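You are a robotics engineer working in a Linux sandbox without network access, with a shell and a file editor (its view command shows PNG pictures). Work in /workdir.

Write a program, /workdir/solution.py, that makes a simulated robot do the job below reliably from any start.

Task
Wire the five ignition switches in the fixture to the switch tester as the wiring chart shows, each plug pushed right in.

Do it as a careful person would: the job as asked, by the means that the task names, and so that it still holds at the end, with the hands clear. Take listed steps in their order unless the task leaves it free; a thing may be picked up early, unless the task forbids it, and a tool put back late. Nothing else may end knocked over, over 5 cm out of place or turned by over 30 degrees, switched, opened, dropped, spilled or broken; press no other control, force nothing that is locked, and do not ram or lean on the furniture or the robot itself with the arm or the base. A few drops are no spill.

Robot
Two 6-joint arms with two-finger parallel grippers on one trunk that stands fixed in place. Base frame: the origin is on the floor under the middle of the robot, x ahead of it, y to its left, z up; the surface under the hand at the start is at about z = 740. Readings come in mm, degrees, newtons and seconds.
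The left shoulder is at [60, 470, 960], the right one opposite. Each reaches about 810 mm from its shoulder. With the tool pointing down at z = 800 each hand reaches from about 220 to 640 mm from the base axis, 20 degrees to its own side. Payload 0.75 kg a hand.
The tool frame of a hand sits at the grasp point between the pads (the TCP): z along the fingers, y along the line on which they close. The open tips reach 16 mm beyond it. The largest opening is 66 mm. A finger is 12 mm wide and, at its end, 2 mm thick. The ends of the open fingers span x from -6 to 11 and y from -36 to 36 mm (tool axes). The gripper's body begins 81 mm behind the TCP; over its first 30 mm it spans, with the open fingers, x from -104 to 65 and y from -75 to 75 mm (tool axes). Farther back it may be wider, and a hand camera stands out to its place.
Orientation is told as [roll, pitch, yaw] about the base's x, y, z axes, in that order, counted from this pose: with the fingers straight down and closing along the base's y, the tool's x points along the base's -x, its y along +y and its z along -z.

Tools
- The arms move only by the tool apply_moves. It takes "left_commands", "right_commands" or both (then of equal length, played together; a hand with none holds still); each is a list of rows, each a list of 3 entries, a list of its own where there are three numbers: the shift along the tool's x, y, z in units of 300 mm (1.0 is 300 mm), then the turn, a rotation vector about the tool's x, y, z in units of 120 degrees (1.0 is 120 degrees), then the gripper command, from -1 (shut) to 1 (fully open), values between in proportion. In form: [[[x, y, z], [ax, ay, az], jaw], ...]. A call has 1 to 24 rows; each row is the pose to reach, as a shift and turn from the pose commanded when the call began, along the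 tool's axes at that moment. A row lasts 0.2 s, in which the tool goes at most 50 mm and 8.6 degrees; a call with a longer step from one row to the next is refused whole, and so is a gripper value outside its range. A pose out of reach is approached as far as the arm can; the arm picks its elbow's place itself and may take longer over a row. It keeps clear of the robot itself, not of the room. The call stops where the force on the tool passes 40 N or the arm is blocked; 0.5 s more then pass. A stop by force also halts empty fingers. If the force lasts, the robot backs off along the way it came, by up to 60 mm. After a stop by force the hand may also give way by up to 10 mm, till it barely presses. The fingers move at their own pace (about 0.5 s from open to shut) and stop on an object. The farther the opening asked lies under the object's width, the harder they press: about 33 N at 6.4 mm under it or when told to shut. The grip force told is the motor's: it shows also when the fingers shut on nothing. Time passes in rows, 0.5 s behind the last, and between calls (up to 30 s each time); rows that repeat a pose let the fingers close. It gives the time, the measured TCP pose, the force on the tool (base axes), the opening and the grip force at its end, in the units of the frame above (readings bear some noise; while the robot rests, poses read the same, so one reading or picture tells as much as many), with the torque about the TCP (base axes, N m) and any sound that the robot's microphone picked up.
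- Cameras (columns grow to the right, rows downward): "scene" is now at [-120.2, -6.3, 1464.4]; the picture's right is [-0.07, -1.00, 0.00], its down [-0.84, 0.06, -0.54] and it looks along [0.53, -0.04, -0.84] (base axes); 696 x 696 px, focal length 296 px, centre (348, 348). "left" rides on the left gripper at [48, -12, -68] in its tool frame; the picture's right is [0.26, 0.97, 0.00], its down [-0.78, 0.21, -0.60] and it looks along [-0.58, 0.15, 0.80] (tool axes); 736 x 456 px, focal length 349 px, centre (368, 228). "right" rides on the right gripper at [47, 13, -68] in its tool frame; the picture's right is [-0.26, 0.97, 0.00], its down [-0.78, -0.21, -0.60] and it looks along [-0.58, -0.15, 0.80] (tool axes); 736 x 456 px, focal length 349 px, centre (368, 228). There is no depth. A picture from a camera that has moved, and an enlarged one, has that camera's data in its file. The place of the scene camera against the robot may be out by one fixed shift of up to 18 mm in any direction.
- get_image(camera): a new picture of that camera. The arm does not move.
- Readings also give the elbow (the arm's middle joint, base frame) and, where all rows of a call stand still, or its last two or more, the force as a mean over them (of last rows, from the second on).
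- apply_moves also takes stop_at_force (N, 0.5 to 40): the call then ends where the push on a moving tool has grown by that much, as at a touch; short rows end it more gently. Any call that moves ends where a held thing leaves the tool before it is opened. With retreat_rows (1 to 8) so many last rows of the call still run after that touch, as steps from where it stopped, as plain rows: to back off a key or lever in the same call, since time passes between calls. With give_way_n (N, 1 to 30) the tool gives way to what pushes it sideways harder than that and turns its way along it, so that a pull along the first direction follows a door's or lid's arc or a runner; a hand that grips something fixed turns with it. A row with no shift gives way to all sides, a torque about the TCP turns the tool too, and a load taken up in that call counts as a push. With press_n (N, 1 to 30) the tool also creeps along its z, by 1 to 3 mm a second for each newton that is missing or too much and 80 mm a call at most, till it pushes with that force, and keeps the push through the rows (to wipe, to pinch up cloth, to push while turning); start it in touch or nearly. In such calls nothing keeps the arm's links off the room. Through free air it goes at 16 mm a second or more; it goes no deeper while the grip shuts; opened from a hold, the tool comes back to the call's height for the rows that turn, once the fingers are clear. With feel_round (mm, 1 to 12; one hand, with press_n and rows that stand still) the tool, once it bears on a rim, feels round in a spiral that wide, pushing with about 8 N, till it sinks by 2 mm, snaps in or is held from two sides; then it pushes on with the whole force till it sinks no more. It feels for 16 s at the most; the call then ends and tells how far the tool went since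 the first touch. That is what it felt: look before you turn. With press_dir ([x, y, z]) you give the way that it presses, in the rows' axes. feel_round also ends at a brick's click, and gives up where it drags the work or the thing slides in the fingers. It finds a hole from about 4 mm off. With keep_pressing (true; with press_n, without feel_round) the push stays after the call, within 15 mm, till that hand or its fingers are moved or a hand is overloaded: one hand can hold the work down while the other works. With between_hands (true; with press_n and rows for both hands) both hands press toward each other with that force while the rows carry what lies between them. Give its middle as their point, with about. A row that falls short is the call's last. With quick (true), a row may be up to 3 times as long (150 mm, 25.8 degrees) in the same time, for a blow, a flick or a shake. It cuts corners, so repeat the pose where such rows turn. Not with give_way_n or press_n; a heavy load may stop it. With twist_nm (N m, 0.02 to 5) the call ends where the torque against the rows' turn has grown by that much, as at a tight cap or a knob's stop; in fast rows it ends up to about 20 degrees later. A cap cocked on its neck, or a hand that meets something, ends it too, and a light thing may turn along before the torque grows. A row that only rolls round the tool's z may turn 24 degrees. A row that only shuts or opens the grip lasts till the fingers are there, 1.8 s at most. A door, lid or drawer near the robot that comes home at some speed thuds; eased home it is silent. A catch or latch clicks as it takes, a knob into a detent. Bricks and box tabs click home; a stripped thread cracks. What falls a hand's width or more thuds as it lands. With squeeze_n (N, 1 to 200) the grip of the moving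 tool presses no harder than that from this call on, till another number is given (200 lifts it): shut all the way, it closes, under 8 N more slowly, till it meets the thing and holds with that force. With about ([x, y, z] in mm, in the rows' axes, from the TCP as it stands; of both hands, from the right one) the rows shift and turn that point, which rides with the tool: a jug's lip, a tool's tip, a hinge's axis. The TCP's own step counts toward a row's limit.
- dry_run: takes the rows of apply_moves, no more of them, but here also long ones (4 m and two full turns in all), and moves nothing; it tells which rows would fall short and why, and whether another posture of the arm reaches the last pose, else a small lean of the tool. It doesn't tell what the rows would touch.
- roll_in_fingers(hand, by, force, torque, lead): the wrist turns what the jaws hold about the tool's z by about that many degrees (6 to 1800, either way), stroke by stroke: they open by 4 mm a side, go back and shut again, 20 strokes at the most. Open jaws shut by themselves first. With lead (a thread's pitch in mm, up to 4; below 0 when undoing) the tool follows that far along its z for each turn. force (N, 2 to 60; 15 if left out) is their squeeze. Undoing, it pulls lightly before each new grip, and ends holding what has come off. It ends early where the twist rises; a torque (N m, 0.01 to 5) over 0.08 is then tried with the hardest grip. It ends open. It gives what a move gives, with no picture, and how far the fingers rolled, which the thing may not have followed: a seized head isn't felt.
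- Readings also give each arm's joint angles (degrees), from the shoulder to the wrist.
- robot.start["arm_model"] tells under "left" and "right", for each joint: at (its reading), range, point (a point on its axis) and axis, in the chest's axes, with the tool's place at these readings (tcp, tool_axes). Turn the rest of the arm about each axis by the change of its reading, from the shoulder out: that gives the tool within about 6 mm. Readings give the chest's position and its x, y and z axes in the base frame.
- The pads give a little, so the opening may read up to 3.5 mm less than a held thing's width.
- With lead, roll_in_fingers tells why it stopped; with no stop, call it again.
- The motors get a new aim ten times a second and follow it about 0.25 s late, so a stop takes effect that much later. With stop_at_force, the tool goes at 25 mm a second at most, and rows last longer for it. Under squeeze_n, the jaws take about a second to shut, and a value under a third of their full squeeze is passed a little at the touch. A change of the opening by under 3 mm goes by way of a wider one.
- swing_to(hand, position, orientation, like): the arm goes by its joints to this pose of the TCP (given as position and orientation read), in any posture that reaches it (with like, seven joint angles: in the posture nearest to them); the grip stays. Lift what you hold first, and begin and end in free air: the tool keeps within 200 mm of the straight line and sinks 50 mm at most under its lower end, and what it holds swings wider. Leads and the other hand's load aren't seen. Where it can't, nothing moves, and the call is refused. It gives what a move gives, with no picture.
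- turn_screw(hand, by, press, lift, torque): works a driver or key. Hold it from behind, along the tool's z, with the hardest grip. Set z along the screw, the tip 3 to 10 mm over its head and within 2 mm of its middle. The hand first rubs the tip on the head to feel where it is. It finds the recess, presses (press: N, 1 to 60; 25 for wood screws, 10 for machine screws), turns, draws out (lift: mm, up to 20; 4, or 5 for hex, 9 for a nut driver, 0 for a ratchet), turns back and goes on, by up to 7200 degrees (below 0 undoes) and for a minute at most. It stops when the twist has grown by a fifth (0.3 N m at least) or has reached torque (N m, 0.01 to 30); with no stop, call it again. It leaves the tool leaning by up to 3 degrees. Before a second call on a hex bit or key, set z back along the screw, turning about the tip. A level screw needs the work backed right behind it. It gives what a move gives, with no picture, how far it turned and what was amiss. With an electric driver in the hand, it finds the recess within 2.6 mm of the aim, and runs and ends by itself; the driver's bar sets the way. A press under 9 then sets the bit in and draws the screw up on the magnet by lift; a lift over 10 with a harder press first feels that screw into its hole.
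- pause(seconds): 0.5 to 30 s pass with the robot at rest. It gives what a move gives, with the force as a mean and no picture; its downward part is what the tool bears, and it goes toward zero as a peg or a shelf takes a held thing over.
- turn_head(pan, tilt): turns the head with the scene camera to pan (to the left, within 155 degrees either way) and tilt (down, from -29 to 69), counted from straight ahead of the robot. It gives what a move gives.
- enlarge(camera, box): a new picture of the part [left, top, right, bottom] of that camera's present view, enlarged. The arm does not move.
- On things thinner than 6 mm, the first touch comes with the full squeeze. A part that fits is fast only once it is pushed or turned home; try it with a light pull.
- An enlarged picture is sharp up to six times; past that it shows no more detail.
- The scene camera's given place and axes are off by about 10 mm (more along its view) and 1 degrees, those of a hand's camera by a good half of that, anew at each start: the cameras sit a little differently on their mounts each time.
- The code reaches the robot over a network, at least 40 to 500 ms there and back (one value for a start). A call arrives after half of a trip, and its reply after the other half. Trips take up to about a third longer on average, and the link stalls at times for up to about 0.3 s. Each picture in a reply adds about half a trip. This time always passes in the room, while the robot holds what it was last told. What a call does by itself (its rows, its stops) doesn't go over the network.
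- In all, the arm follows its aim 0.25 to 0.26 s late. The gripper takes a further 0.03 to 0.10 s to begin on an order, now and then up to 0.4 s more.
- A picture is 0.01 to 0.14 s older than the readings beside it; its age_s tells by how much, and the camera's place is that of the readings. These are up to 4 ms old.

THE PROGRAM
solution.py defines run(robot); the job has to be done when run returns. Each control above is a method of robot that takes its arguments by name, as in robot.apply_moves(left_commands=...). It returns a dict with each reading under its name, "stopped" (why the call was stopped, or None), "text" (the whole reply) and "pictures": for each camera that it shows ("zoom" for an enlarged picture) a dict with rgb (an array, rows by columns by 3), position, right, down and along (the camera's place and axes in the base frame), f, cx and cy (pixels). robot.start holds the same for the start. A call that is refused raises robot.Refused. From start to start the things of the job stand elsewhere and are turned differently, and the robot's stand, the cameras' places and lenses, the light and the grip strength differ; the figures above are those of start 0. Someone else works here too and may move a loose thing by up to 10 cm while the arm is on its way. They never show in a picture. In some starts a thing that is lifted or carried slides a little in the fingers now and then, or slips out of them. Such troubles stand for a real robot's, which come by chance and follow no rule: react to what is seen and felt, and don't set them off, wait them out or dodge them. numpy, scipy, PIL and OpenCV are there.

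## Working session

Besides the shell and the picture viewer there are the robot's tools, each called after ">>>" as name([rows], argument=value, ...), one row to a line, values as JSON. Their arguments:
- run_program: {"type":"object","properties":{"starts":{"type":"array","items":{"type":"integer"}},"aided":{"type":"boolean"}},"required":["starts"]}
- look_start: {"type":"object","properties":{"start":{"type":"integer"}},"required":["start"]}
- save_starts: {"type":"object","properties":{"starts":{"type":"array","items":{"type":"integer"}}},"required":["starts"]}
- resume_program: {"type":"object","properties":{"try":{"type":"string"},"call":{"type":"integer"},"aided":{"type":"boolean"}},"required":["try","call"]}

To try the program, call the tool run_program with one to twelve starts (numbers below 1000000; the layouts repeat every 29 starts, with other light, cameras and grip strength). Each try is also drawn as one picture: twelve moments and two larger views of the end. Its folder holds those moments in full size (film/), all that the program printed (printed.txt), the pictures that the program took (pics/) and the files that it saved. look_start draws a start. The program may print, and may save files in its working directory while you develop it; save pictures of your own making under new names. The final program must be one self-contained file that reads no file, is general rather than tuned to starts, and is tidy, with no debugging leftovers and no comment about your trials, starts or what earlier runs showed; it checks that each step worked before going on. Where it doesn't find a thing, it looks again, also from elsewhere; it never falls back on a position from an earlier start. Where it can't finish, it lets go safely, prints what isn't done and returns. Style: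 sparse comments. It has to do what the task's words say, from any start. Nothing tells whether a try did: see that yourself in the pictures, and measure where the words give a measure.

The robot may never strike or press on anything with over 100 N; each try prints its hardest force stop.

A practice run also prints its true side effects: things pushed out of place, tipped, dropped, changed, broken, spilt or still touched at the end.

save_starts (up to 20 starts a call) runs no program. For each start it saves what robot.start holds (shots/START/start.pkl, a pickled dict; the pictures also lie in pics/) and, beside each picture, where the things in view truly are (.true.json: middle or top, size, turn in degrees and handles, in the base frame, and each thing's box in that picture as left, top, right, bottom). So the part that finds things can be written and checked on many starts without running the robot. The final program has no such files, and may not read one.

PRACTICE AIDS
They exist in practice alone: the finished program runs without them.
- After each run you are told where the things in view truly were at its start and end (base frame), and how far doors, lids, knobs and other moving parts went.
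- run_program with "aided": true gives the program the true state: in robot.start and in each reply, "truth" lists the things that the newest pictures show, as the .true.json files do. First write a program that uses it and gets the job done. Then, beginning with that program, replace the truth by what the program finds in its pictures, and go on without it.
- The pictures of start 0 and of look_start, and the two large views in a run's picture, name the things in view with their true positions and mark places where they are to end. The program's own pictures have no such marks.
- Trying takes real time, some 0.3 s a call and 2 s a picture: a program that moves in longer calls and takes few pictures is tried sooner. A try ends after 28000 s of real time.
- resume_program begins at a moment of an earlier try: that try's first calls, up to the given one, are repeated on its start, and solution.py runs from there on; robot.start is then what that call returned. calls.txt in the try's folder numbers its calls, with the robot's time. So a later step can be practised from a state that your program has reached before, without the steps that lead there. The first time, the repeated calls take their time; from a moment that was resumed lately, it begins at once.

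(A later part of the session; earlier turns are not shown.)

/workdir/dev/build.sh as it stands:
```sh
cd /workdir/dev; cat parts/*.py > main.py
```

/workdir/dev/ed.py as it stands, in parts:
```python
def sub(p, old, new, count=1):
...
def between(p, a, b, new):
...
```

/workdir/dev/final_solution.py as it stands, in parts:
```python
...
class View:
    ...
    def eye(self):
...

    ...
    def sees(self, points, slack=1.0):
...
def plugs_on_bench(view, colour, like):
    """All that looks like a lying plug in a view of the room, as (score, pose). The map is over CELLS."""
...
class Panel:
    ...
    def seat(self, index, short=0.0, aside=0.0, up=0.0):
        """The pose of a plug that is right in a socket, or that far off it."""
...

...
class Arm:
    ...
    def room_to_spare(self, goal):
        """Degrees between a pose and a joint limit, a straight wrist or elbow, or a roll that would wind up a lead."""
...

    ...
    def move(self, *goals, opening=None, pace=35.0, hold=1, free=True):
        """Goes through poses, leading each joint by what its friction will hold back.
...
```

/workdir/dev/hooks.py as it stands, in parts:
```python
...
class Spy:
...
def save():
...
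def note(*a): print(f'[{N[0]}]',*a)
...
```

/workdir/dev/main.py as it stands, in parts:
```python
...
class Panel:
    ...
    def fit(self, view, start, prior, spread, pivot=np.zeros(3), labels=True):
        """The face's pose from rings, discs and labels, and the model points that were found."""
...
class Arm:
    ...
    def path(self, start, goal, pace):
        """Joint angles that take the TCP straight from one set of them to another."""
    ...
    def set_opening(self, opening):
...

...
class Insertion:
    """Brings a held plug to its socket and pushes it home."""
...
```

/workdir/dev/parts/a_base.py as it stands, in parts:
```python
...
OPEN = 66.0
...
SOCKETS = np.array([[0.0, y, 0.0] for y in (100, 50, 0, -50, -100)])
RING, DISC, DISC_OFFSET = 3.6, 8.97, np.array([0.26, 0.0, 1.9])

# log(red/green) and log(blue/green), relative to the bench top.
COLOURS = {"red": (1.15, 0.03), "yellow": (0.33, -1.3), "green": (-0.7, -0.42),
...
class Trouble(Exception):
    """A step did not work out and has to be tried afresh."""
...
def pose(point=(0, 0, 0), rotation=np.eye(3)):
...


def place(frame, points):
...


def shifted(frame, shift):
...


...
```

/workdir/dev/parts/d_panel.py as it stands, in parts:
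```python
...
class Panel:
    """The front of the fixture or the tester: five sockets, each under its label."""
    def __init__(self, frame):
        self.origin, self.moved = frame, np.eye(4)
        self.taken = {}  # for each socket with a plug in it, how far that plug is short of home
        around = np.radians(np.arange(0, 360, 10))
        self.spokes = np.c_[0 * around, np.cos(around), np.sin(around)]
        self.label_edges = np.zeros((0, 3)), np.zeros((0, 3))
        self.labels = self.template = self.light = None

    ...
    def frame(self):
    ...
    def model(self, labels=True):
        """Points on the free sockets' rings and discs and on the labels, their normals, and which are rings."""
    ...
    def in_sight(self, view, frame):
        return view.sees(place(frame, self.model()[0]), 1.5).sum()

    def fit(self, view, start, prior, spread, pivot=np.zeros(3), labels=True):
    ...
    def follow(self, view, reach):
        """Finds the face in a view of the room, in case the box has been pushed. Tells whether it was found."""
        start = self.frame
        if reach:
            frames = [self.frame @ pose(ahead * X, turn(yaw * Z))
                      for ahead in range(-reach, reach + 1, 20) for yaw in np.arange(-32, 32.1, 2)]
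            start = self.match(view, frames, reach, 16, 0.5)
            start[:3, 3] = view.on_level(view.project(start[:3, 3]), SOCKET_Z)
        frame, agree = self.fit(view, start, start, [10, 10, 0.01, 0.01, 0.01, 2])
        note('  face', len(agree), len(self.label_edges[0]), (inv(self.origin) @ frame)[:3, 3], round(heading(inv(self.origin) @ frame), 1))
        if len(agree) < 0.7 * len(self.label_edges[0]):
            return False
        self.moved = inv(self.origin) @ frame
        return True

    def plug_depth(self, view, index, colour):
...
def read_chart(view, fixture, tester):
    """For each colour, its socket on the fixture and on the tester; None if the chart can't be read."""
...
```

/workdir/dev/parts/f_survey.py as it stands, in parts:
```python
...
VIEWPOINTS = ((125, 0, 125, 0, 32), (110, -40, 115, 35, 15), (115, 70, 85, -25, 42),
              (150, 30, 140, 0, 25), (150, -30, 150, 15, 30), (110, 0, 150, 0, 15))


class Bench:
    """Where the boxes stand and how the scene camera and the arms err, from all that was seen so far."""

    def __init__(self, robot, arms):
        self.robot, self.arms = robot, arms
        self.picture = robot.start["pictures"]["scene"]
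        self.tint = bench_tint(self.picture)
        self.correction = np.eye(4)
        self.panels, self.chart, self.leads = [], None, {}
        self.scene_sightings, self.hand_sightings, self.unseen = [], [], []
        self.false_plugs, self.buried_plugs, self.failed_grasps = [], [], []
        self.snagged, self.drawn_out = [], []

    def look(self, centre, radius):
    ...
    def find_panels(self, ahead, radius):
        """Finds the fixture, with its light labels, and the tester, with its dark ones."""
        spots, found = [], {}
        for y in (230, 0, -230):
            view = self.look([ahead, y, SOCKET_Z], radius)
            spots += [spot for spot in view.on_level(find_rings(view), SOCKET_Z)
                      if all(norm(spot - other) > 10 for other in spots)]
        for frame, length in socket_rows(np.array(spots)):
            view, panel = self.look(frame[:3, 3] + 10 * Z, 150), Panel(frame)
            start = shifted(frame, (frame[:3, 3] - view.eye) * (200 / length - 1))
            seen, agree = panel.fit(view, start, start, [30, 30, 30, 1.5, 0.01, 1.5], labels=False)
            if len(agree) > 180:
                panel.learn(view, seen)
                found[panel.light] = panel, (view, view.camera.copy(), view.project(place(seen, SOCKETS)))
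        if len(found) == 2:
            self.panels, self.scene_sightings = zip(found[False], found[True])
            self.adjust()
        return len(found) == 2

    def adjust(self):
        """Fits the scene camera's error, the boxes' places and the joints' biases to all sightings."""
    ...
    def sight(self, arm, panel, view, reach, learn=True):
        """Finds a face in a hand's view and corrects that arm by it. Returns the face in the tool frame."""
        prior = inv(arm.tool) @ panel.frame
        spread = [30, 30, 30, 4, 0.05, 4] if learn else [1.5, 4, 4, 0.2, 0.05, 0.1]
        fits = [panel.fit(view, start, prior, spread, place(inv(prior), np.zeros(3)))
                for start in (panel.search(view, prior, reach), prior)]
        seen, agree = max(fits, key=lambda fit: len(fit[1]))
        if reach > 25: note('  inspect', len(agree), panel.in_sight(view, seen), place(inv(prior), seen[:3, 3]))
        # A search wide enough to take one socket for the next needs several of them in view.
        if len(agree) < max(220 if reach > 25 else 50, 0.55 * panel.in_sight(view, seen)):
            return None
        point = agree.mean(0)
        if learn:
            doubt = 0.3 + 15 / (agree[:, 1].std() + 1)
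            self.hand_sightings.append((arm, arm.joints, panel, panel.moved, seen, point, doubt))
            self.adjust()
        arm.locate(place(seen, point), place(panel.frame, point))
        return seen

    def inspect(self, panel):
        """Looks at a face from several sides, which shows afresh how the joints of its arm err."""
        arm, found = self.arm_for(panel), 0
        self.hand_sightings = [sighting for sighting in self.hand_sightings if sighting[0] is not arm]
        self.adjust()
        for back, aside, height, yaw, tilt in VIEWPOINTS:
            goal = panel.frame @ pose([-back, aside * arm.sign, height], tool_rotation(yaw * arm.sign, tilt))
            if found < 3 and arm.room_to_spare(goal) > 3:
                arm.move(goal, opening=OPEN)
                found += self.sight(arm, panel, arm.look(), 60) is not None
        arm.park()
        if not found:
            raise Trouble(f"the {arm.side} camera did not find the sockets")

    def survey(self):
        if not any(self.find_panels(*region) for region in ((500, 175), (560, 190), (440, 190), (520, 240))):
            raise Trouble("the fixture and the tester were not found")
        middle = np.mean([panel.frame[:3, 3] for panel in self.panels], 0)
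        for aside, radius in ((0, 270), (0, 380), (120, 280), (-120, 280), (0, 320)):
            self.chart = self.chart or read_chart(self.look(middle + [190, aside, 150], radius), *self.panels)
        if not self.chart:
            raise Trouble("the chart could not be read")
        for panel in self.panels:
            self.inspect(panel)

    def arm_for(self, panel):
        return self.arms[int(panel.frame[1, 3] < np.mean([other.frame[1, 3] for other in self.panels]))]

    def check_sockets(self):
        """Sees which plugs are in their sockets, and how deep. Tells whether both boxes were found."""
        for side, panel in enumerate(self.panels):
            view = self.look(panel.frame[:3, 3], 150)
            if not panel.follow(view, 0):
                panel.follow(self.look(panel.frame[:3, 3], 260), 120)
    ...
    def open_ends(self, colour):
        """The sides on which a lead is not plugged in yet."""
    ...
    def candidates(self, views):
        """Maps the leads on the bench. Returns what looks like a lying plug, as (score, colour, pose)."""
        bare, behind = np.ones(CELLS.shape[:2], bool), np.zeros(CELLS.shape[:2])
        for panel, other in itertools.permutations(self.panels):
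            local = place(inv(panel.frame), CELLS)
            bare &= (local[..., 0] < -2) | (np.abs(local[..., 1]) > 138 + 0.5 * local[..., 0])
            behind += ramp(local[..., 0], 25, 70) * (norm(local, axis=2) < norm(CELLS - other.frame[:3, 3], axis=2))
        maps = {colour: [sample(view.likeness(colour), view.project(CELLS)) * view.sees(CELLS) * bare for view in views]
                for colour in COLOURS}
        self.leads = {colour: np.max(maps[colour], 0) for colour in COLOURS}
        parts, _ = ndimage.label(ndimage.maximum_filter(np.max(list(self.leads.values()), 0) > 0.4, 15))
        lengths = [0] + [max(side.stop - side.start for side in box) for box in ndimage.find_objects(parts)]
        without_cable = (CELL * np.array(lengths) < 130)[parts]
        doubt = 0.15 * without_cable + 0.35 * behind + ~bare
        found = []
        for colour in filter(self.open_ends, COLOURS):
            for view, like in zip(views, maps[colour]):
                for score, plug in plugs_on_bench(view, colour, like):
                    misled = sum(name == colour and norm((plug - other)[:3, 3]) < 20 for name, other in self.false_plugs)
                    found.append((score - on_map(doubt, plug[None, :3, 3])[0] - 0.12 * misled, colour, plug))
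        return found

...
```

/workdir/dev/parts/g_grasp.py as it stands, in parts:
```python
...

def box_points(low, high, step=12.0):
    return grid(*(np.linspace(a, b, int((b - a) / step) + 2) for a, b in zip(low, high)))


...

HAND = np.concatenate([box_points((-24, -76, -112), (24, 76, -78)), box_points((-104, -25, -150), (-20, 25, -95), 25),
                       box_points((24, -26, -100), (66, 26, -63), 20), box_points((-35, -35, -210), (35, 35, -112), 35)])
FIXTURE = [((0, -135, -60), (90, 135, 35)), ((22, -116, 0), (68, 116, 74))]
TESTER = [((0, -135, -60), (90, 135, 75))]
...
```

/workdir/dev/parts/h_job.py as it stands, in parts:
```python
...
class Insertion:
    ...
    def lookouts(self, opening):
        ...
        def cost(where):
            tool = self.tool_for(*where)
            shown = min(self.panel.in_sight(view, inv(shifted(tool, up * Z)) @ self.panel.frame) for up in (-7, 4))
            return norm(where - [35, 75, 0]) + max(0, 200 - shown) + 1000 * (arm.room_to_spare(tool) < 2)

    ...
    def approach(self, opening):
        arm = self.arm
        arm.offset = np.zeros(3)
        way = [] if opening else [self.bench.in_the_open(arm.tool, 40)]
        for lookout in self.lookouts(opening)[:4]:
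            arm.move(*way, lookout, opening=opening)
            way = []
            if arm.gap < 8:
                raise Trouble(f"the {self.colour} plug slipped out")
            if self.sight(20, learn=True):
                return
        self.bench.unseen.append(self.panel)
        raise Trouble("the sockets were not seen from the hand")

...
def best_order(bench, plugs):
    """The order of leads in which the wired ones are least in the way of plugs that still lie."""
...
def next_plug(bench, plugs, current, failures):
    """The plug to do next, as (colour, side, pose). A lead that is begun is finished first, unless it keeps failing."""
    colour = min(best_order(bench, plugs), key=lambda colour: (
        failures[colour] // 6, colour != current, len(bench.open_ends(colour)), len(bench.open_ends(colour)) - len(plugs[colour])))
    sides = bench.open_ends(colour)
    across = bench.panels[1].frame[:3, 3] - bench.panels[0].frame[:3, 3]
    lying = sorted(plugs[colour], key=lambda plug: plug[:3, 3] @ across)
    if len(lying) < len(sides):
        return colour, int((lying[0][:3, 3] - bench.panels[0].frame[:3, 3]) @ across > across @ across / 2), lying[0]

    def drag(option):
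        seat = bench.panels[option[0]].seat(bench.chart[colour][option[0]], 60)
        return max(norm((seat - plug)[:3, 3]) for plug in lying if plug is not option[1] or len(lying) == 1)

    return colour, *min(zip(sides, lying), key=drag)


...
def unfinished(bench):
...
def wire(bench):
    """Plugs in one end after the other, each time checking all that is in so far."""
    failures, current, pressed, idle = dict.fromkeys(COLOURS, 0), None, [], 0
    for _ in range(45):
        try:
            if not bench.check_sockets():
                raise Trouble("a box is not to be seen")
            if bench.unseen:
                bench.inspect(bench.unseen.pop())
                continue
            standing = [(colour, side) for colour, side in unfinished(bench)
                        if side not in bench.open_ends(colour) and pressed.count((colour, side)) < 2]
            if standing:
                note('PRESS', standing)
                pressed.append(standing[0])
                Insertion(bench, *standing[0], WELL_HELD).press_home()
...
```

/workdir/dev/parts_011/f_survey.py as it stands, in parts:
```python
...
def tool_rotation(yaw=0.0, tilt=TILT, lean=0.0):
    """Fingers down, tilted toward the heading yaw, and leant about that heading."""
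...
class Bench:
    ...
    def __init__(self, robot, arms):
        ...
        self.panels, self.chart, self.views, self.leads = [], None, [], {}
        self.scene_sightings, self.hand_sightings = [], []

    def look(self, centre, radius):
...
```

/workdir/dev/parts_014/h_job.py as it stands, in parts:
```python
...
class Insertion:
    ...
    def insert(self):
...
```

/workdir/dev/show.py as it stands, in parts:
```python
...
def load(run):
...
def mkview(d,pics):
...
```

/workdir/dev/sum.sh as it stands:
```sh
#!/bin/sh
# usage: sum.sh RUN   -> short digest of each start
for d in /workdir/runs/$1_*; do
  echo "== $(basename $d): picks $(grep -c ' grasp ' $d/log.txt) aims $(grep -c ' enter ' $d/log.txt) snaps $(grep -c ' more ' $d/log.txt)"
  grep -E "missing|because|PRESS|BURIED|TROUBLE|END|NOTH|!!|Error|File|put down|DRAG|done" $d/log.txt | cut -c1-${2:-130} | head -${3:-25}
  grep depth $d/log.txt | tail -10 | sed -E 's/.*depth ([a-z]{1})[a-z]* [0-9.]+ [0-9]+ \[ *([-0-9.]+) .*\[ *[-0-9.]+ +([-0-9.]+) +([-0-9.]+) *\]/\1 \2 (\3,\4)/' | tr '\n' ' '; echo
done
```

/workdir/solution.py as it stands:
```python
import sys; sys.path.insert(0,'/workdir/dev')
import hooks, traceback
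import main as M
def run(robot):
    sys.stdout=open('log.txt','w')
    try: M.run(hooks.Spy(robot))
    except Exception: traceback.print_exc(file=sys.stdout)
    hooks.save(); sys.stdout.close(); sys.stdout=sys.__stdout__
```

```bash
cd /workdir/dev && python3 - <<'EOF'
from ed import *
# panels
sub('d_panel.py', '''        self.taken = {}  # for each socket with a plug in it, how far that plug is short of home
''', '''        self.taken = {}  # for each socket with a plug in it, how far that plug is short of home
        self.inspected = False
''')
sub('d_panel.py', '''        return view.sees(place(frame, self.model()[0]), 1.5).sum()
''', '''        points = self.model()[0]
        return points[view.sees(place(frame, points), 1.5)]
''')
sub('d_panel.py', '''        self.moved = inv(self.origin) @ frame
        return True
''', '''        if norm(place(frame, SOCKETS) - place(self.frame, SOCKETS), axis=1).max() > 12:
            self.inspected = False
        self.moved = inv(self.origin) @ frame
        return True
''')
# bench
sub('f_survey.py', '''        self.scene_sightings, self.hand_sightings, self.unseen = [], [], []
''', '''        self.scene_sightings, self.hand_sightings = [], []
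''')
between('f_survey.py', "        if reach > 25: note('  inspect'", '        point = agree.mean(0)', '''        shown = panel.in_sight(view, seen)
        if reach > 25: note('  inspect', len(agree), len(shown), place(inv(prior), seen[:3, 3]))
        if len(agree) < max(220 if reach > 25 else 50, 0.55 * len(shown)):
            return None
        # Only the labels tell one socket from the next.
        if np.sum(agree[:, 2] > LABELS_FROM) < 0.55 * np.sum(shown[:, 2] > LABELS_FROM):
            note('  LABELS', np.sum(agree[:, 2] > LABELS_FROM), np.sum(shown[:, 2] > LABELS_FROM))
            return None
''')
between('f_survey.py', '    def inspect(self, panel):', '    def arm_for', '''    def inspect(self, panel):
        """Looks at a face from several sides, which shows afresh how the joints of its arm err."""
        arm, earlier, found = self.arm_for(panel), self.hand_sightings, 0
        self.hand_sightings = [sighting for sighting in earlier if sighting[0] is not arm]
        self.adjust()
        for back, aside, height, yaw, tilt in VIEWPOINTS:
            goal = panel.frame @ pose([-back, aside * arm.sign, height], tool_rotation(yaw * arm.sign, tilt))
            if found < 3 and arm.room_to_spare(goal) > 3:
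                arm.move(goal, opening=OPEN)
                found += self.sight(arm, panel, arm.look(), 60) is not None
        if not found:
            self.hand_sightings = earlier
            self.adjust()
        panel.inspected = any(sighting[0] is arm for sighting in self.hand_sightings)

    def find_chart(self, aside, radius):
        middle = np.mean([panel.frame[:3, 3] for panel in self.panels], 0)
        self.chart = read_chart(self.look(middle + [190, aside, 150], radius), *self.panels)
        return self.chart is not None

    def survey(self):
        """Finds the boxes and reads the chart, turning the head where that fails."""
        for head in (None, (0, 50), (10, 58), (-10, 58)):
            if FORCE_HEAD and head != FORCE_HEAD: continue  #DEBUG
            if head:
                self.robot.turn_head(pan=head[0], tilt=head[1])
                self.picture = self.robot.get_image(camera="scene")["pictures"]["scene"]
            if (any(self.find_panels(*region) for region in PANEL_REGIONS)
                    and any(self.find_chart(*region) for region in CHART_REGIONS)):
                return
        raise Trouble("the chart could not be read" if self.panels else "the fixture and the tester were not found")

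''')
sub('f_survey.py', '''(110, 0, 150, 0, 15))
''', '''(110, 0, 150, 0, 15))
# Where the head's camera is enlarged, one after the other: ahead or aside, and the radius.
PANEL_REGIONS = ((500, 175), (560, 190), (440, 190), (520, 240))
CHART_REGIONS = ((0, 270), (0, 380), (120, 280), (-120, 280), (0, 320))
FORCE_HEAD = None  #DEBUG
''')
sub('a_base.py', '''RING, DISC, DISC_OFFSET = 3.6, 8.97, np.array([0.26, 0.0, 1.9])
''', '''RING, DISC, DISC_OFFSET = 3.6, 8.97, np.array([0.26, 0.0, 1.9])
LABELS_FROM = 12.0
''')
sub('h_job.py', '''            shown = min(self.panel.in_sight(view, inv(shifted(tool, up * Z)) @ self.panel.frame) for up in (-7, 4))
''', '''            shown = min(len(self.panel.in_sight(view, inv(shifted(tool, up * Z)) @ self.panel.frame)) for up in (-7, 4))
''')
sub('h_job.py', '''        self.bench.unseen.append(self.panel)
''', '''        self.panel.inspected = False
''')
sub('h_job.py', '''            if bench.unseen:
                bench.inspect(bench.unseen.pop())
                continue
''', '''            unsure = [panel for panel in bench.panels if not panel.inspected]
            if unsure and unfinished(bench):
                note('INSPECT')
                bench.inspect(unsure[0])
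                continue
''')
sub('h_job.py','for _ in range(45):','for _ in range(48):')
EOF
sh build.sh; python3 final.py; awk 'length>120 {print NR": "$0}' final_solution.py
```

```text
undefined {'hold'}
unused set()
1659 lines; long: [722, 1022, 1060, 1068, 1121, 1549, 1559]
722:         return min(*(joints - self.range[:, 0]), *(self.range[:, 1] - joints), joints[2] - 20, joints[4] - 14, joints[5] + 100)
1022:         return [panel.seat(index)[:3, 3] for panel, index in zip(self.panels, self.chart[colour]) if index in panel.taken]
1060:                     misled = sum(name == colour and norm((plug - other)[:3, 3]) < 20 for name, other in self.false_plugs)
1068:             if name == colour and score > least and len(ends) < 2 and all(25 < norm(plug[:3, 3] - end) < 620 for end in ends):
1121:                        box_points((24, -26, -100), (66, 26, -63), 20), box_points((-35, -35, -210), (35, 35, -112), 35)])
1549:             total += np.exp(-(distance.min() / 40) ** 2) + 2 * np.exp(-(distance[[0, -1]].min() / 70) ** 2) + plug[0, 3] / 1000
1559:         failures[colour] // 6, colour != current, len(bench.open_ends(colour)), len(bench.open_ends(colour)) - len(plugs[colour])))
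```

```bash
cd /workdir/dev && python3 - <<'EOF'
from ed import *
sub('f_survey.py', '''        spots, found = [], {}
''', '''        self.correction = np.eye(4)
        spots, found = [], {}
''')
sub('e_arm.py', '''        return min(*(joints - self.range[:, 0]), *(self.range[:, 1] - joints), joints[2] - 20, joints[4] - 14, joints[5] + 100)
''', '''        low, high = self.range.T
        return min(*(joints - low), *(high - joints), joints[2] - 20, joints[4] - 14, joints[5] + 100)
''')
sub('f_survey.py', '''        return [panel.seat(index)[:3, 3] for panel, index in zip(self.panels, self.chart[colour]) if index in panel.taken]
''', '''        sockets = zip(self.panels, self.chart[colour])
        return [panel.seat(index)[:3, 3] for panel, index in sockets if index in panel.taken]
''')
sub('f_survey.py', '''            for view, like in zip(views, maps[colour]):
                for score, plug in plugs_on_bench(view, colour, like):
                    misled = sum(name == colour and norm((plug - other)[:3, 3]) < 20 for name, other in self.false_plugs)
''', '''            false_plugs = [plug for name, plug in self.false_plugs if name == colour]
            for view, like in zip(views, maps[colour]):
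                for score, plug in plugs_on_bench(view, colour, like):
                    misled = sum(norm((plug - other)[:3, 3]) < 20 for other in false_plugs)
''')
sub('f_survey.py', '''            if name == colour and score > least and len(ends) < 2 and all(25 < norm(plug[:3, 3] - end) < 620 for end in ends):
''', '''            fits = len(ends) < 2 and all(25 < norm(plug[:3, 3] - end) < 620 for end in ends)
            if name == colour and score > least and fits:
''')
sub('g_grasp.py', '''HAND = np.concatenate([box_points((-24, -76, -112), (24, 76, -78)), box_points((-104, -25, -150), (-20, 25, -95), 25),
                       box_points((24, -26, -100), (66, 26, -63), 20), box_points((-35, -35, -210), (35, 35, -112), 35)])
FIXTURE''', '''# The gripper's rail, bracket, camera and wrist in the tool frame.
HAND = np.concatenate([box_points((-24, -76, -112), (24, 76, -78), 12),
                       box_points((-104, -25, -150), (-20, 25, -95), 25),
                       box_points((24, -26, -100), (66, 26, -63), 20),
                       box_points((-35, -35, -210), (35, 35, -112), 35)])
# Opposite corners of what it has to keep clear of, in a panel's frame.
FIXTURE''')
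sub('g_grasp.py','def box_points(low, high, step=12.0):','def box_points(low, high, step):')
sub('h_job.py', '''            total += np.exp(-(distance.min() / 40) ** 2) + 2 * np.exp(-(distance[[0, -1]].min() / 70) ** 2) + plug[0, 3] / 1000
''', '''            to_cable, to_ends = distance.min(), distance[[0, -1]].min()
            total += np.exp(-(to_cable / 40) ** 2) + 2 * np.exp(-(to_ends / 70) ** 2) + plug[0, 3] / 1000
''')
sub('h_job.py', '''    colour = min(best_order(bench, plugs), key=lambda colour: (
        failures[colour] // 6, colour != current, len(bench.open_ends(colour)), len(bench.open_ends(colour)) - len(plugs[colour])))
''', '''    def rank(colour):
        left = len(bench.open_ends(colour))
        return failures[colour] // 6, colour != current, left, left - len(plugs[colour])

    colour = min(best_order(bench, plugs), key=rank)
''')
EOF
sh build.sh; python3 final.py; sed -n '/^def wire/,$p' final_solution.py | sed -n '/^def unfinished/,$p'; grep -n "hold" final_solution.py | head -20
```

```text
undefined {'hold'}
unused set()
1672 lines; long: []
def unfinished(bench):
    return [(colour, side) for colour, sockets in bench.chart.items() for side, panel in enumerate(bench.panels)
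            if panel.taken.get(sockets[side], np.inf) > HOME]


def wire(bench):
    """Plugs in one end after the other, each time checking all that is in so far."""
    failures, current, pressed, idle = dict.fromkeys(COLOURS, 0), None, [], 0
    for _ in range(48):
        try:
            if not bench.check_sockets():
                raise Trouble("a box is not to be seen")
            unsure = [panel for panel in bench.panels if not panel.inspected]
            if unsure and unfinished(bench):
                bench.inspect(unsure[0])
                continue
            standing = [(colour, side) for colour, side in unfinished(bench)
                        if side not in bench.open_ends(colour) and pressed.count((colour, side)) < 2]
            if standing:
                pressed.append(standing[0])
                Insertion(bench, *standing[0], WELL_HELD).press_home()
                continue
            if idle == 2 or not any(map(bench.open_ends, COLOURS)):
                return
            plugs = {colour: lying for colour, lying in bench.find_plugs().items() if lying}
            if not plugs:
                idle += 1
                continue
            current, side, plug = next_plug(bench, plugs, current, failures)
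            failures[current] += 1
            fetch_and_plug_in(bench, current, side, plug)
            failures[current] -= 1
        except Trouble:
            continue
        finally:
            for arm in bench.arms:
                if not arm.parked:
                    let_go(arm)
    bench.check_sockets()


def run(robot):
    arms = [Arm(robot, side) for side in ("left", "right")]
    bench = Bench(robot, arms)
    try:
        for arm in arms:
            arm.calibrate()
        bench.survey()
    except Trouble as trouble:
        for arm in arms:
            let_go(arm)
        print(f"No lead is wired: {trouble}.")
        return
    wire(bench)
    for colour, side in unfinished(bench):
        print(f"Not done: the {colour} plug is not right in at the {('fixture', 'tester')[side]}.")
    if not unfinished(bench):
        print("All five switches are wired as the chart shows.")
797:    def move(self, *goals, opening=None, pace=35.0, hold=1, free=True):
798:        """Goes through poses, leading each joint by what its friction will hold back.
814:        self.play(aims + aims[-1:] * hold, opening)
867:        self.move(pose([325, 430 * self.sign, 1000], tool_rotation(0, 10)), pace=45, hold=0)
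1271:        arm.move(low, pace=10, hold=0, free=False)
1398:def check_hold(arm, colour, held):
1471:        check_hold(arm, self.colour, self.held)
1510:        """Takes hold of a plug that stands out of its socket and pushes it again."""
1531:                         shifted(tool, [back, 0, max(40, 900 - tool[2, 3])]), hold=0)
1606:        check_hold(arm, colour, held)
```

```bash
cd /workdir && cat > dev/wrapper_forced.py <<'EOF'
import sys,os; sys.path.insert(0,'/workdir/dev')
import hooks, traceback
import main as M
def run(robot):
    sys.stdout=open('log.txt','w')
    s=int(os.getcwd().split('start')[-1]); n=[0]
    M.FORCE_HEAD={290:(0,50),291:(10,58)}.get(s)
    drops={294:(3,9),296:(6,11)}.get(s,())
    oa=M.Insertion.approach
    def approach(self,opening):
        oa(self,opening)
        if not opening:
            n[0]+=1
            if s==291 and n[0] in (7,8): self.panel.inspected=False
            if n[0] in drops:
                self.arm.set_opening(30); self.arm.set_opening(0); raise M.Trouble('forced drop')
    M.Insertion.approach=approach
    try: M.run(hooks.Spy(robot))
    except Exception: traceback.print_exc(file=sys.stdout)
    hooks.save(); sys.stdout.close(); sys.stdout=sys.__stdout__
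EOF
cp dev/wrapper_forced.py solution.py; cd dev; python3 -c "import main"; cp -r parts parts_031
```

```text
(no output)
```

>>> run_program(starts=[290,291,294,296,293,318,303,304])

```text
start 290: the program ran to its end; ended at 456 s after 372 calls; force stops 0; side effects: none; picture: runs/030_start290/film.png
truly, at the start (base frame, mm): red lead middle [388.0, 70.0, 743.0]; red plug middle [382.0, 342.0, 746.0], turned -105.0 degrees; red plug middle [394.0, -202.0, 746.0], turned -41.0 degrees; yellow lead middle [468.0, -81.0, 743.0]; yellow plug middle [493.0, 190.0, 746.0], turned -77.0 degrees; yellow plug middle [442.0, -351.0, 746.0], turned -170.0 degrees; green lead middle [287.0, 65.0, 743.0]; green plug middle [315.0, 334.0, 746.0], turned -153.0 degrees; green plug middle [278.0, -206.0, 746.0], turned -82.0 degrees; blue lead middle [322.0, -15.0, 743.0]; blue plug middle [271.0, 250.0, 747.0], turned -74.0 degrees; blue plug middle [354.0, -284.0, 746.0], turned -148.0 degrees; white lead middle [436.0, 42.0, 743.0]; white plug middle [446.0, 313.0, 746.0], turned -146.0 degrees; white plug middle [426.0, -230.0, 746.0], turned -51.0 degrees; switch fixture middle [569.0, 186.0, 797.0], turned -88.0 degrees
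truly, at the end (base frame, mm): red lead middle [416.0, 83.0, 760.0]; red plug middle [509.0, 284.0, 780.0], turned 83.0 degrees; red plug middle [530.0, -80.0, 780.0], turned 110.0 degrees; yellow lead middle [407.0, 85.0, 760.0]; yellow plug middle [511.0, 234.0, 780.0], turned -152.0 degrees; yellow plug middle [530.0, -30.0, 780.0], turned -90.0 degrees; green lead middle [413.0, 1.0, 762.0]; green plug middle [512.0, 184.0, 779.0], turned 9.0 degrees; green plug middle [530.0, -180.0, 780.0], turned 111.0 degrees; blue lead middle [414.0, -51.0, 758.0]; blue plug middle [514.0, 134.0, 779.0], turned 11.0 degrees; blue plug middle [530.0, -230.0, 780.0], turned 176.0 degrees; white lead middle [406.0, 16.0, 756.0]; white plug middle [516.0, 85.0, 780.0], turned 19.0 degrees; white plug middle [530.0, -130.0, 780.0], turned 159.0 degrees; dial hub middle [383.0, -500.0, 745.0], turned -90.0 degrees

start 291: the program ran to its end; ended at 589 s after 430 calls; force stops 0; side effects: none; picture: runs/030_start291/film.png
truly, at the start (base frame, mm): red lead middle [380.0, -11.0, 744.0]; red plug middle [390.0, 260.0, 746.0], turned -100.0 degrees; red plug middle [412.0, -275.0, 746.0], turned -75.0 degrees; yellow lead middle [411.0, -160.0, 743.0]; yellow plug middle [422.0, 110.0, 747.0], turned -86.0 degrees; yellow plug middle [378.0, -430.0, 746.0], turned 134.0 degrees; green lead middle [309.0, -106.0, 743.0]; green plug middle [288.0, 165.0, 746.0], turned -141.0 degrees; green plug middle [330.0, -377.0, 746.0], turned -65.0 degrees; blue lead middle [460.0, 42.0, 743.0]; blue plug middle [448.0, 314.0, 746.0], turned 70.0 degrees; blue plug middle [460.0, -229.0, 746.0], turned 53.0 degrees; white lead middle [410.0, -29.0, 743.0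]; white plug middle [463.0, 237.0, 746.0], turned -118.0 degrees; white plug middle [360.0, -292.0, 746.0], turned -136.0 degrees; switch fixture middle [572.0, 145.0, 797.0], turned -87.0 degrees
truly, at the end (base frame, mm): red lead middle [419.0, 36.0, 760.0]; red plug middle [509.0, 242.0, 780.0], turned 88.0 degrees; red plug middle [531.0, -130.0, 780.0], turned -177.0 degrees; yellow lead middle [407.0, 26.0, 763.0]; yellow plug middle [512.0, 192.0, 780.0], turned 151.0 degrees; yellow plug middle [531.0, -80.0, 780.0], turned 73.0 degrees; green lead middle [415.0, -46.0, 765.0]; green plug middle [514.0, 143.0, 780.0], turned 42.0 degrees; green plug middle [531.0, -230.0, 780.0], turned 94.0 degrees; blue lead middle [434.0, -71.0, 758.0]; blue plug middle [517.0, 93.0, 780.0], turned -48.0 degrees; blue plug middle [531.0, -280.0, 780.0], turned -76.0 degrees; white lead middle [420.0, -28.0, 758.0]; white plug middle [519.0, 43.0, 780.0], turned -87.0 degrees; white plug middle [531.0, -180.0, 780.0], turned -90.0 degrees; dial hub middle [383.0, -550.0, 745.0], turned -90.0 degrees

start 294: the program ran to its end; ended at 677 s after 462 calls; force stops 0; side effects: none; picture: runs/030_start294/film.png
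truly, at the start (base frame, mm): red lead middle [315.0, -64.0, 744.0]; red plug middle [391.0, 196.0, 747.0], turned -104.0 degrees; red plug middle [262.0, -325.0, 746.0], turned -160.0 degrees; yellow lead middle [450.0, -6.0, 743.0]; yellow plug middle [466.0, 264.0, 746.0], turned -61.0 degrees; yellow plug middle [418.0, -275.0, 746.0], turned -131.0 degrees; green lead middle [313.0, 22.0, 743.0]; green plug middle [309.0, 294.0, 746.0], turned 118.0 degrees; green plug middle [318.0, -250.0, 746.0], turned -87.0 degrees; blue lead middle [428.0, 82.0, 744.0]; blue plug middle [406.0, 353.0, 746.0], turned -43.0 degrees; blue plug middle [450.0, -188.0, 746.0], turned -94.0 degrees; white lead middle [371.0, 45.0, 743.0]; white plug middle [366.0, 314.0, 746.0], turned -115.0 degrees; white plug middle [367.0, -225.0, 746.0], turned -83.0 degrees; switch tester middle [588.0, -130.0, 797.0], turned -90.0 degrees
truly, at the end (base frame, mm): red lead middle [417.0, 93.0, 758.0]; red plug middle [518.0, 279.0, 780.0], turned 88.0 degrees; red plug middle [531.0, -80.0, 779.0], turned 139.0 degrees; yellow lead middle [410.0, 72.0, 756.0]; yellow plug middle [521.0, 229.0, 780.0], turned -87.0 degrees; yellow plug middle [531.0, -30.0, 780.0], turned -91.0 degrees; green lead middle [417.0, 0.0, 761.0]; green plug middle [523.0, 179.0, 780.0], turned 68.0 degrees; green plug middle [531.0, -180.0, 780.0], turned 165.0 degrees; blue lead middle [423.0, -52.0, 755.0]; blue plug middle [525.0, 129.0, 780.0], turned 69.0 degrees; blue plug middle [531.0, -230.0, 780.0], turned 113.0 degrees; white lead middle [398.0, -25.0, 756.0]; white plug middle [528.0, 79.0, 780.0], turned 66.0 degrees; white plug middle [531.0, -130.0, 780.0], turned -179.0 degrees; dial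 hub middle [383.0, -500.0, 745.0], turned -90.0 degrees

start 296: the program ran to its end; ended at 731 s after 437 calls; force stops 0; side effects: none; picture: runs/030_start296/film.png
truly, at the start (base frame, mm): red lead middle [354.0, -59.0, 744.0]; red plug middle [403.0, 209.0, 746.0], turned -107.0 degrees; red plug middle [311.0, -327.0, 746.0], turned 62.0 degrees; yellow lead middle [471.0, -38.0, 743.0]; yellow plug middle [493.0, 233.0, 746.0], turned -76.0 degrees; yellow plug middle [449.0, -309.0, 746.0], turned -169.0 degrees; green lead middle [308.0, 50.0, 743.0]; green plug middle [307.0, 322.0, 746.0], turned -155.0 degrees; green plug middle [308.0, -222.0, 746.0], turned -100.0 degrees; blue lead middle [423.0, 89.0, 743.0]; blue plug middle [419.0, 361.0, 746.0], turned -36.0 degrees; blue plug middle [427.0, -182.0, 746.0], turned -125.0 degrees; white lead middle [369.0, 37.0, 743.0]; white plug middle [371.0, 306.0, 746.0], turned -107.0 degrees; white plug middle [364.0, -233.0, 746.0], turned -81.0 degrees; switch fixture middle [570.0, 224.0, 797.0], turned -86.0 degrees
truly, at the end (base frame, mm): red lead middle [409.0, 138.0, 756.0]; red plug middle [506.0, 320.0, 779.0], turned 85.0 degrees; red plug middle [530.0, -30.0, 780.0], turned -91.0 degrees; yellow lead middle [414.0, 93.0, 763.0]; yellow plug middle [509.0, 270.0, 780.0], turned -86.0 degrees; yellow plug middle [531.0, 20.0, 780.0], turned -90.0 degrees; green lead middle [408.0, 42.0, 758.0]; green plug middle [512.0, 221.0, 779.0], turned 5.0 degrees; green plug middle [530.0, -130.0, 780.0], turned 94.0 degrees; blue lead middle [418.0, 7.0, 756.0]; blue plug middle [516.0, 171.0, 780.0], turned 8.0 degrees; blue plug middle [530.0, -180.0, 780.0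], turned 170.0 degrees; white lead middle [393.0, 25.0, 754.0]; white plug middle [519.0, 121.0, 779.0], turned 7.0 degrees; white plug middle [530.0, -80.0, 779.0], turned 168.0 degrees; dial hub middle [383.0, -450.0, 745.0], turned -90.0 degrees

start 293: the program ran to its end; ended at 572 s after 366 calls; force stops 0; side effects: none; picture: runs/030_start293/film.png
truly, at the start (base frame, mm): red lead middle [375.0, -166.0, 743.0]; red plug middle [335.0, 103.0, 746.0], turned -90.0 degrees; red plug middle [422.0, -434.0, 746.0], turned -48.0 degrees; yellow lead middle [457.0, -110.0, 743.0]; yellow plug middle [443.0, 162.0, 746.0], turned -25.0 degrees; yellow plug middle [471.0, -381.0, 746.0], turned 180.0 degrees; green lead middle [298.0, -98.0, 743.0]; green plug middle [316.0, 173.0, 746.0], turned -167.0 degrees; green plug middle [280.0, -369.0, 746.0], turned -109.0 degrees; blue lead middle [402.0, 72.0, 743.0]; blue plug middle [395.0, 343.0, 746.0], turned 84.0 degrees; blue plug middle [440.0, -194.0, 746.0], turned 164.0 degrees; white lead middle [365.0, -17.0, 744.0]; white plug middle [325.0, 250.0, 746.0], turned -116.0 degrees; white plug middle [402.0, -282.0, 747.0], turned -80.0 degrees; switch tester middle [538.0, -180.0, 797.0], turned -90.0 degrees
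truly, at the end (base frame, mm): red lead middle [373.0, 54.0, 760.0]; red plug middle [470.0, 246.0, 780.0], turned 77.0 degrees; red plug middle [480.0, -130.0, 780.0], turned 152.0 degrees; yellow lead middle [367.0, 33.0, 761.0]; yellow plug middle [469.0, 196.0, 780.0], turned -91.0 degrees; yellow plug middle [480.0, -81.0, 780.0], turned 128.0 degrees; green lead middle [369.0, -45.0, 762.0]; green plug middle [468.0, 147.0, 779.0], turned -10.0 degrees; green plug middle [480.0, -230.0, 780.0], turned 98.0 degrees; blue lead middle [379.0, -79.0, 757.0]; blue plug middle [467.0, 96.0, 780.0], turned 3.0 degrees; blue plug middle [481.0, -280.0, 780.0], turned -90.0 degrees; white lead middle [356.0, -36.0, 758.0]; white plug middle [466.0, 47.0, 780.0], turned -32.0 degrees; white plug middle [480.0, -180.0, 780.0], turned -90.0 degrees; dial hub middle [333.0, -550.0, 745.0], turned -90.0 degrees

start 318: the program ran to its end; ended at 542 s after 462 calls; force stops 0; side effects: none; picture: runs/030_start318/film.png
truly, at the start (base frame, mm): red lead middle [300.0, -130.0, 743.0]; red plug middle [375.0, 89.0, 747.0], turned -151.0 degrees; red plug middle [343.0, -391.0, 746.0], turned -37.0 degrees; yellow lead middle [430.0, -21.0, 743.0]; yellow plug middle [439.0, 250.0, 750.0], turned 177.0 degrees; yellow plug middle [423.0, -293.0, 746.0], turned 26.0 degrees; green lead middle [348.0, 23.0, 743.0]; green plug middle [332.0, 292.0, 746.0], turned -91.0 degrees; green plug middle [360.0, -245.0, 746.0], turned 13.0 degrees; blue lead middle [422.0, 80.0, 743.0]; blue plug middle [442.0, 351.0, 746.0], turned -63.0 degrees; blue plug middle [401.0, -191.0, 746.0], turned -119.0 degrees; white lead middle [234.0, -95.0, 743.0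]; white plug middle [223.0, 176.0, 746.0], turned -142.0 degrees; white plug middle [245.0, -367.0, 746.0], turned -47.0 degrees; switch fixture middle [527.0, 131.0, 797.0], turned -86.0 degrees
truly, at the end (base frame, mm): red lead middle [370.0, 31.0, 758.0]; red plug middle [463.0, 226.0, 779.0], turned 5.0 degrees; red plug middle [481.0, -130.0, 780.0], turned 104.0 degrees; yellow lead middle [359.0, 5.0, 760.0]; yellow plug middle [467.0, 176.0, 779.0], turned -85.0 degrees; yellow plug middle [480.0, -80.0, 780.0], turned 178.0 degrees; green lead middle [366.0, -48.0, 757.0]; green plug middle [470.0, 126.0, 780.0], turned 36.0 degrees; green plug middle [480.0, -230.0, 779.0], turned 107.0 degrees; blue lead middle [385.0, -77.0, 757.0]; blue plug middle [474.0, 76.0, 780.0], turned 27.0 degrees; blue plug middle [481.0, -280.0, 780.0], turned -90.0 degrees; white lead middle [345.0, -80.0, 757.0]; white plug middle [478.0, 27.0, 779.0], turned 7.0 degrees; white plug middle [480.0, -180.0, 779.0], turned 159.0 degrees; dial hub middle [333.0, -550.0, 745.0], turned -90.0 degrees

start 303: the program ran to its end; ended at 551 s after 389 calls; force stops 0; side effects: none; picture: runs/030_start303/film.png
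truly, at the start (base frame, mm): red lead middle [399.0, 8.0, 744.0]; red plug middle [341.0, 273.0, 746.0], turned 98.0 degrees; red plug middle [457.0, -257.0, 746.0], turned -27.0 degrees; yellow lead middle [376.0, -128.0, 744.0]; yellow plug middle [433.0, 136.0, 746.0], turned -151.0 degrees; yellow plug middle [298.0, -388.0, 746.0], turned -25.0 degrees; green lead middle [345.0, -83.0, 743.0]; green plug middle [346.0, 187.0, 749.0], turned 7.0 degrees; green plug middle [340.0, -352.0, 746.0], turned -174.0 degrees; blue lead middle [376.0, 10.0, 744.0]; blue plug middle [400.0, 277.0, 746.0], turned -24.0 degrees; blue plug middle [372.0, -256.0, 747.0], turned -87.0 degrees; white lead middle [256.0, 3.0, 743.0]; white plug middle [226.0, 273.0, 746.0], turned -137.0 degrees; white plug middle [287.0, -267.0, 746.0], turned -43.0 degrees; switch tester middle [538.0, -180.0, 797.0], turned -90.0 degrees
truly, at the end (base frame, mm): red lead middle [374.0, 43.0, 756.0]; red plug middle [477.0, 220.0, 780.0], turned 78.0 degrees; red plug middle [481.0, -130.0, 780.0], turned 111.0 degrees; yellow lead middle [355.0, 22.0, 760.0]; yellow plug middle [473.0, 170.0, 779.0], turned 175.0 degrees; yellow plug middle [481.0, -80.0, 780.0], turned 154.0 degrees; green lead middle [364.0, -55.0, 763.0]; green plug middle [469.0, 121.0, 779.0], turned -9.0 degrees; green plug middle [481.0, -230.0, 780.0], turned 91.0 degrees; blue lead middle [364.0, -104.0, 756.0]; blue plug middle [465.0, 71.0, 780.0], turned -7.0 degrees; blue plug middle [481.0, -280.0, 779.0], turned 105.0 degrees; white lead middle [338.0, -74.0, 759.0]; white plug middle [460.0, 21.0, 780.0], turned 11.0 degrees; white plug middle [481.0, -180.0, 780.0], turned 88.0 degrees; dial hub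 middle [333.0, -550.0, 745.0], turned -90.0 degrees

start 304: the program ran to its end; ended at 512 s after 406 calls; force stops 0; side effects: none; picture: runs/030_start304/film.png
truly, at the start (base frame, mm): red lead middle [373.0, -88.0, 744.0]; red plug middle [352.0, 182.0, 746.0], turned -148.0 degrees; red plug middle [393.0, -359.0, 746.0], turned -40.0 degrees; yellow lead middle [353.0, -47.0, 744.0]; yellow plug middle [423.0, 211.0, 746.0], turned -46.0 degrees; yellow plug middle [322.0, -308.0, 746.0], turned -158.0 degrees; green lead middle [251.0, -172.0, 743.0]; green plug middle [230.0, 99.0, 746.0], turned -141.0 degrees; green plug middle [271.0, -443.0, 746.0], turned -65.0 degrees; blue lead middle [366.0, 36.0, 744.0]; blue plug middle [399.0, 302.0, 746.0], turned -106.0 degrees; blue plug middle [366.0, -228.0, 746.0], turned -144.0 degrees; white lead middle [293.0, 61.0, 743.0]; white plug middle [308.0, 332.0, 746.0], turned -147.0 degrees; white plug middle [278.0, -210.0, 746.0], turned -52.0 degrees; switch fixture middle [527.0, 148.0, 797.0], turned -90.0 degrees
truly, at the end (base frame, mm): red lead middle [376.0, 44.0, 760.0]; red plug middle [468.0, 247.0, 779.0], turned 75.0 degrees; red plug middle [480.0, -130.0, 780.0], turned 144.0 degrees; yellow lead middle [349.0, 54.0, 755.0]; yellow plug middle [469.0, 198.0, 780.0], turned -90.0 degrees; yellow plug middle [480.0, -80.0, 780.0], turned 170.0 degrees; green lead middle [371.0, -41.0, 763.0]; green plug middle [469.0, 148.0, 780.0], turned 30.0 degrees; green plug middle [480.0, -230.0, 780.0], turned 139.0 degrees; blue lead middle [377.0, -79.0, 758.0]; blue plug middle [469.0, 98.0, 779.0], turned 4.0 degrees; blue plug middle [480.0, -280.0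, 780.0], turned -91.0 degrees; white lead middle [345.0, -58.0, 756.0]; white plug middle [469.0, 48.0, 780.0], turned 4.0 degrees; white plug middle [480.0, -180.0, 780.0], turned 140.0 degrees; dial hub middle [333.0, -550.0, 745.0], turned -90.0 degrees
```

```bash
cd /workdir; sh dev/sum.sh 030 100 14; grep -c LABELS runs/030*/log.txt; grep -E "inspect|INSPECT" runs/030_start291/log.txt; cd dev; cat > lab2.py <<'EOF'
from show import *
np.set_printoptions(precision=2,suppress=True,linewidth=200)
out=[]
for run in ('030_start290','030_start303','030_start304'):
    D,L,pics=load(run); best={}
    for name,a,k,r,t in L:
        if name=='fit' and a[1]['gap'] is not None and a[4][0]==30:
            if a[1]['view'] not in best or len(r[1])>len(best[a[1]['view']][1][1]): best[a[1]['view']]=(a,r)
    for i,(a,r) in best.items():
        v=mkview(a[1],pics); v.held=a[1]['held']
        p=Panel(np.eye(4)); p.__dict__.update(a[0]['panel'])
        for dy in (-50,50):
            s=r[0]@pose(dy*Y); f,ag=p.fit(v,s,s,a[4],place(inv(s),np.zeros(3))); sh=p.in_sight(v,f)
            out.append((len(ag),len(ag)/max(len(sh),1),(ag[:,2]>12).sum()/max((sh[:,2]>12).sum(),1),(sh[:,2]>12).sum()))
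A=np.array(out); old=(A[:,0]>=50)&(A[:,1]>=.55)
print(len(A),'pass old',old.sum(),'label shares of those',np.sort(A[old,2]))
EOF
python3 lab2.py
```

```text
== 030_start290: picks 10 aims 10 snaps 10
[131] END []
r 0. (-3.4,0.) y -0. (-3.,-0.7) g -0.3 (-3.5,-0.6) b 0.3 (-5.5,-0.8) w 0. (-3.3,-1.5) r 0.3 (-1.1,-0.9) y -0.5 (0.7,-0.1) g -0.6 (0.8,-0.3) b -0.2 (-1.5,-0.3) w -0.1 (-2.9,0.4) 
== 030_start291: picks 10 aims 11 snaps 10
[78] PRESS [('yellow', 1)]
[138] PRESS [('green', 1)]
[154] END []
r 0.5 (-2.8,0.) y 0.3 (-2.7,-0.6) g 0. (-1.,-0.4) b 0.6 (-2.6,-0.1) w 0.3 (-1.9,-1.5) r -0.2 (-0.9,0.4) y -0.4 (2.1,-0.1) g -0.4 (1.2,-0.8) b -0.1 (0.2,-1.5) w -0.1 (-2.7,0.5) 
== 030_start293: picks 10 aims 10 snaps 10
[130] END []
r -0.4 (-0.8,0.1) y 0.1 (-1.5,-0.5) g -0.7 (-0.7,-0.9) b -0.2 (-1.3,0.1) w -0.1 (-1.1,-1.) r -0.6 (0.,-0.6) y -0.4 (-0.6,0.7) g -0.6 (0.5,-0.5) b -0.4 (0.6,-1.) w -0.3 (-0.1,0.) 
== 030_start294: picks 12 aims 10 snaps 9
[50]   because forced drop
[50] TROUBLE forced drop
   !! call 128 t 204.6 stopped in row 4 (right hand): the held thing left the tool; the commanded po
[55] TROUBLE the right arm was stopped: stopped in row 4 (right hand): the held thing left the tool;
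[57] PRESS [('yellow', 1)]
[65] TROUBLE neither hand can get at the blue plug
   !! call 353 t 541.7 None ['heard: thud']
[129]   because forced drop
[129] TROUBLE forced drop
[164] END []
r -0.1 (-2.9,-0.6) y 0.2 (-3.4,-0.6) g -0.3 (-1.5,-0.2) b 0.1 (-3.4,-0.6) w 0.4 (-3.7,-0.3) r -0.3 (-2.5,0.1) y -0.1 (-1.4,0.5) g -0.7 (0.1,-0.6) b -0.3 (-0.6,-0.3) w 0.1 (-2.9,0.7) 
== 030_start296: picks 13 aims 10 snaps 10
[40]   because the yellow plug lies badly in the fingers
[40]   put down [350.  370.  747.9] 70
[40] TROUBLE the yellow plug lies badly in the fingers
   !! call 234 t 403.8 None ['heard: thud']
[93]   because forced drop
[93] TROUBLE forced drop
   !! call 400 t 659.4 None ['heard: thud']
[148]   because forced drop
[148] TROUBLE forced drop
[161] END []
r 0.2 (-3.8,-1.2) y 0.6 (-3.5,-0.5) g -0.5 (-2.1,-0.7) b 0.2 (-1.9,-0.5) w 0. (-3.4,-1.4) r -0.4 (0.5,-1.) y -0.2 (1.1,0.4) g -0.4 (1.4,-0.3) b -0.6 (0.6,-0.9) w -0.1 (-3.1,0.4) 
== 030_start303: picks 10 aims 11 snaps 10
[134] END []
r -0.1 (-0.9,-0.1) y -0.6 (-2.,0.1) g -0.4 (-1.9,-0.1) b 0. (-1.2,-0.1) w -0.1 (-0.6,-0.6) r -0.3 (0.9,-0.2) y -0.1 (-0.7,0.6) g -0.4 (1.1,-0.4) b -0.4 (-0.8,-0.2) w -0.2 (-0.1,0.4) 
== 030_start304: picks 10 aims 10 snaps 9
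[139] PRESS [('green', 0)]
[144] END []
r -0.5 (-2.,1.2) y 0.2 (-2.4,-0.6) g -0.5 (0.1,0.3) b -0.4 (-1.8,-0.) w -0.1 (-3.,-0.7) r -0.3 (-0.4,-0.3) y -0.1 (-1.5,0.3) g -0.6 (0.1,-0.6) b -0.6 (-0.7,-0.9) w -0.3 (-0.7,0.4) 
== 030_start318: picks 10 aims 10 snaps 10
[126]   missing {'red': 0, 'yellow': 0, 'green': 0, 'blue': 0, 'white': 1}
[129]   missing {'red': 0, 'yellow': 0, 'green': 0, 'blue': 0, 'white': 1}
[142] END []
r -0.2 (-2.6,0.2) y 0. (-2.9,0.2) g -0.3 (-0.1,-0.1) b 0.1 (-3.1,-0.9) w -0. (-3.2,-0.4) r 0. (-0.5,0.1) y -0.2 (-1.5,0.9) g -0.6 (-0.4,-0.5) b -0.2 (0.5,-0.7) w -0.3 (-2.3,0.3) 
runs/030_start290/log.txt:0
runs/030_start291/log.txt:0
runs/030_start293/log.txt:0
runs/030_start294/log.txt:1
runs/030_start296/log.txt:0
runs/030_start303/log.txt:0
runs/030_start304/log.txt:7
runs/030_start318/log.txt:0
[11] INSPECT
[12]   inspect 407 533 [-14.6 -12.7  11. ]
[13]   inspect 387 530 [ 3.1  7.9 -0.3]
[14]   inspect 436 439 [ 0.1 -1.4  1. ]
[16] INSPECT
[17]   inspect 479 496 [ 23.2 -12.3   0.8]
[18]   inspect 608 633 [-2.2  4.1  1.5]
[19]   inspect 608 634 [-0.  -0.7 -0.7]
[105] INSPECT
[106]   inspect 342 345 [ 23.6 -12.4   0.3]
[107]   inspect 409 417 [-2.6  4.7  2.2]
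[108]   inspect 387 395 [-0.6 -1.2 -0.4]
[121] INSPECT
[122]   inspect 246 288 [-12.5 -24.4  11.2]
[123]   inspect 216 279 [ 8.1 12.9 -1.5]
[124]   inspect 251 280 [4.9 3.5 2. ]
[125]   inspect 403 417 [ 0.8 -1.6  0.3]
108 pass old 34 label shares of those [0.25 0.25 0.25 0.29 0.32 0.32 0.33 0.33 0.33 0.34 0.35 0.35 0.35 0.35 0.35 0.35 0.36 0.37 0.37 0.37 0.38 0.41 0.42 0.43 0.43 0.44 0.45 0.45 0.45 0.47 0.48 0.5  0.52 0.53]
```

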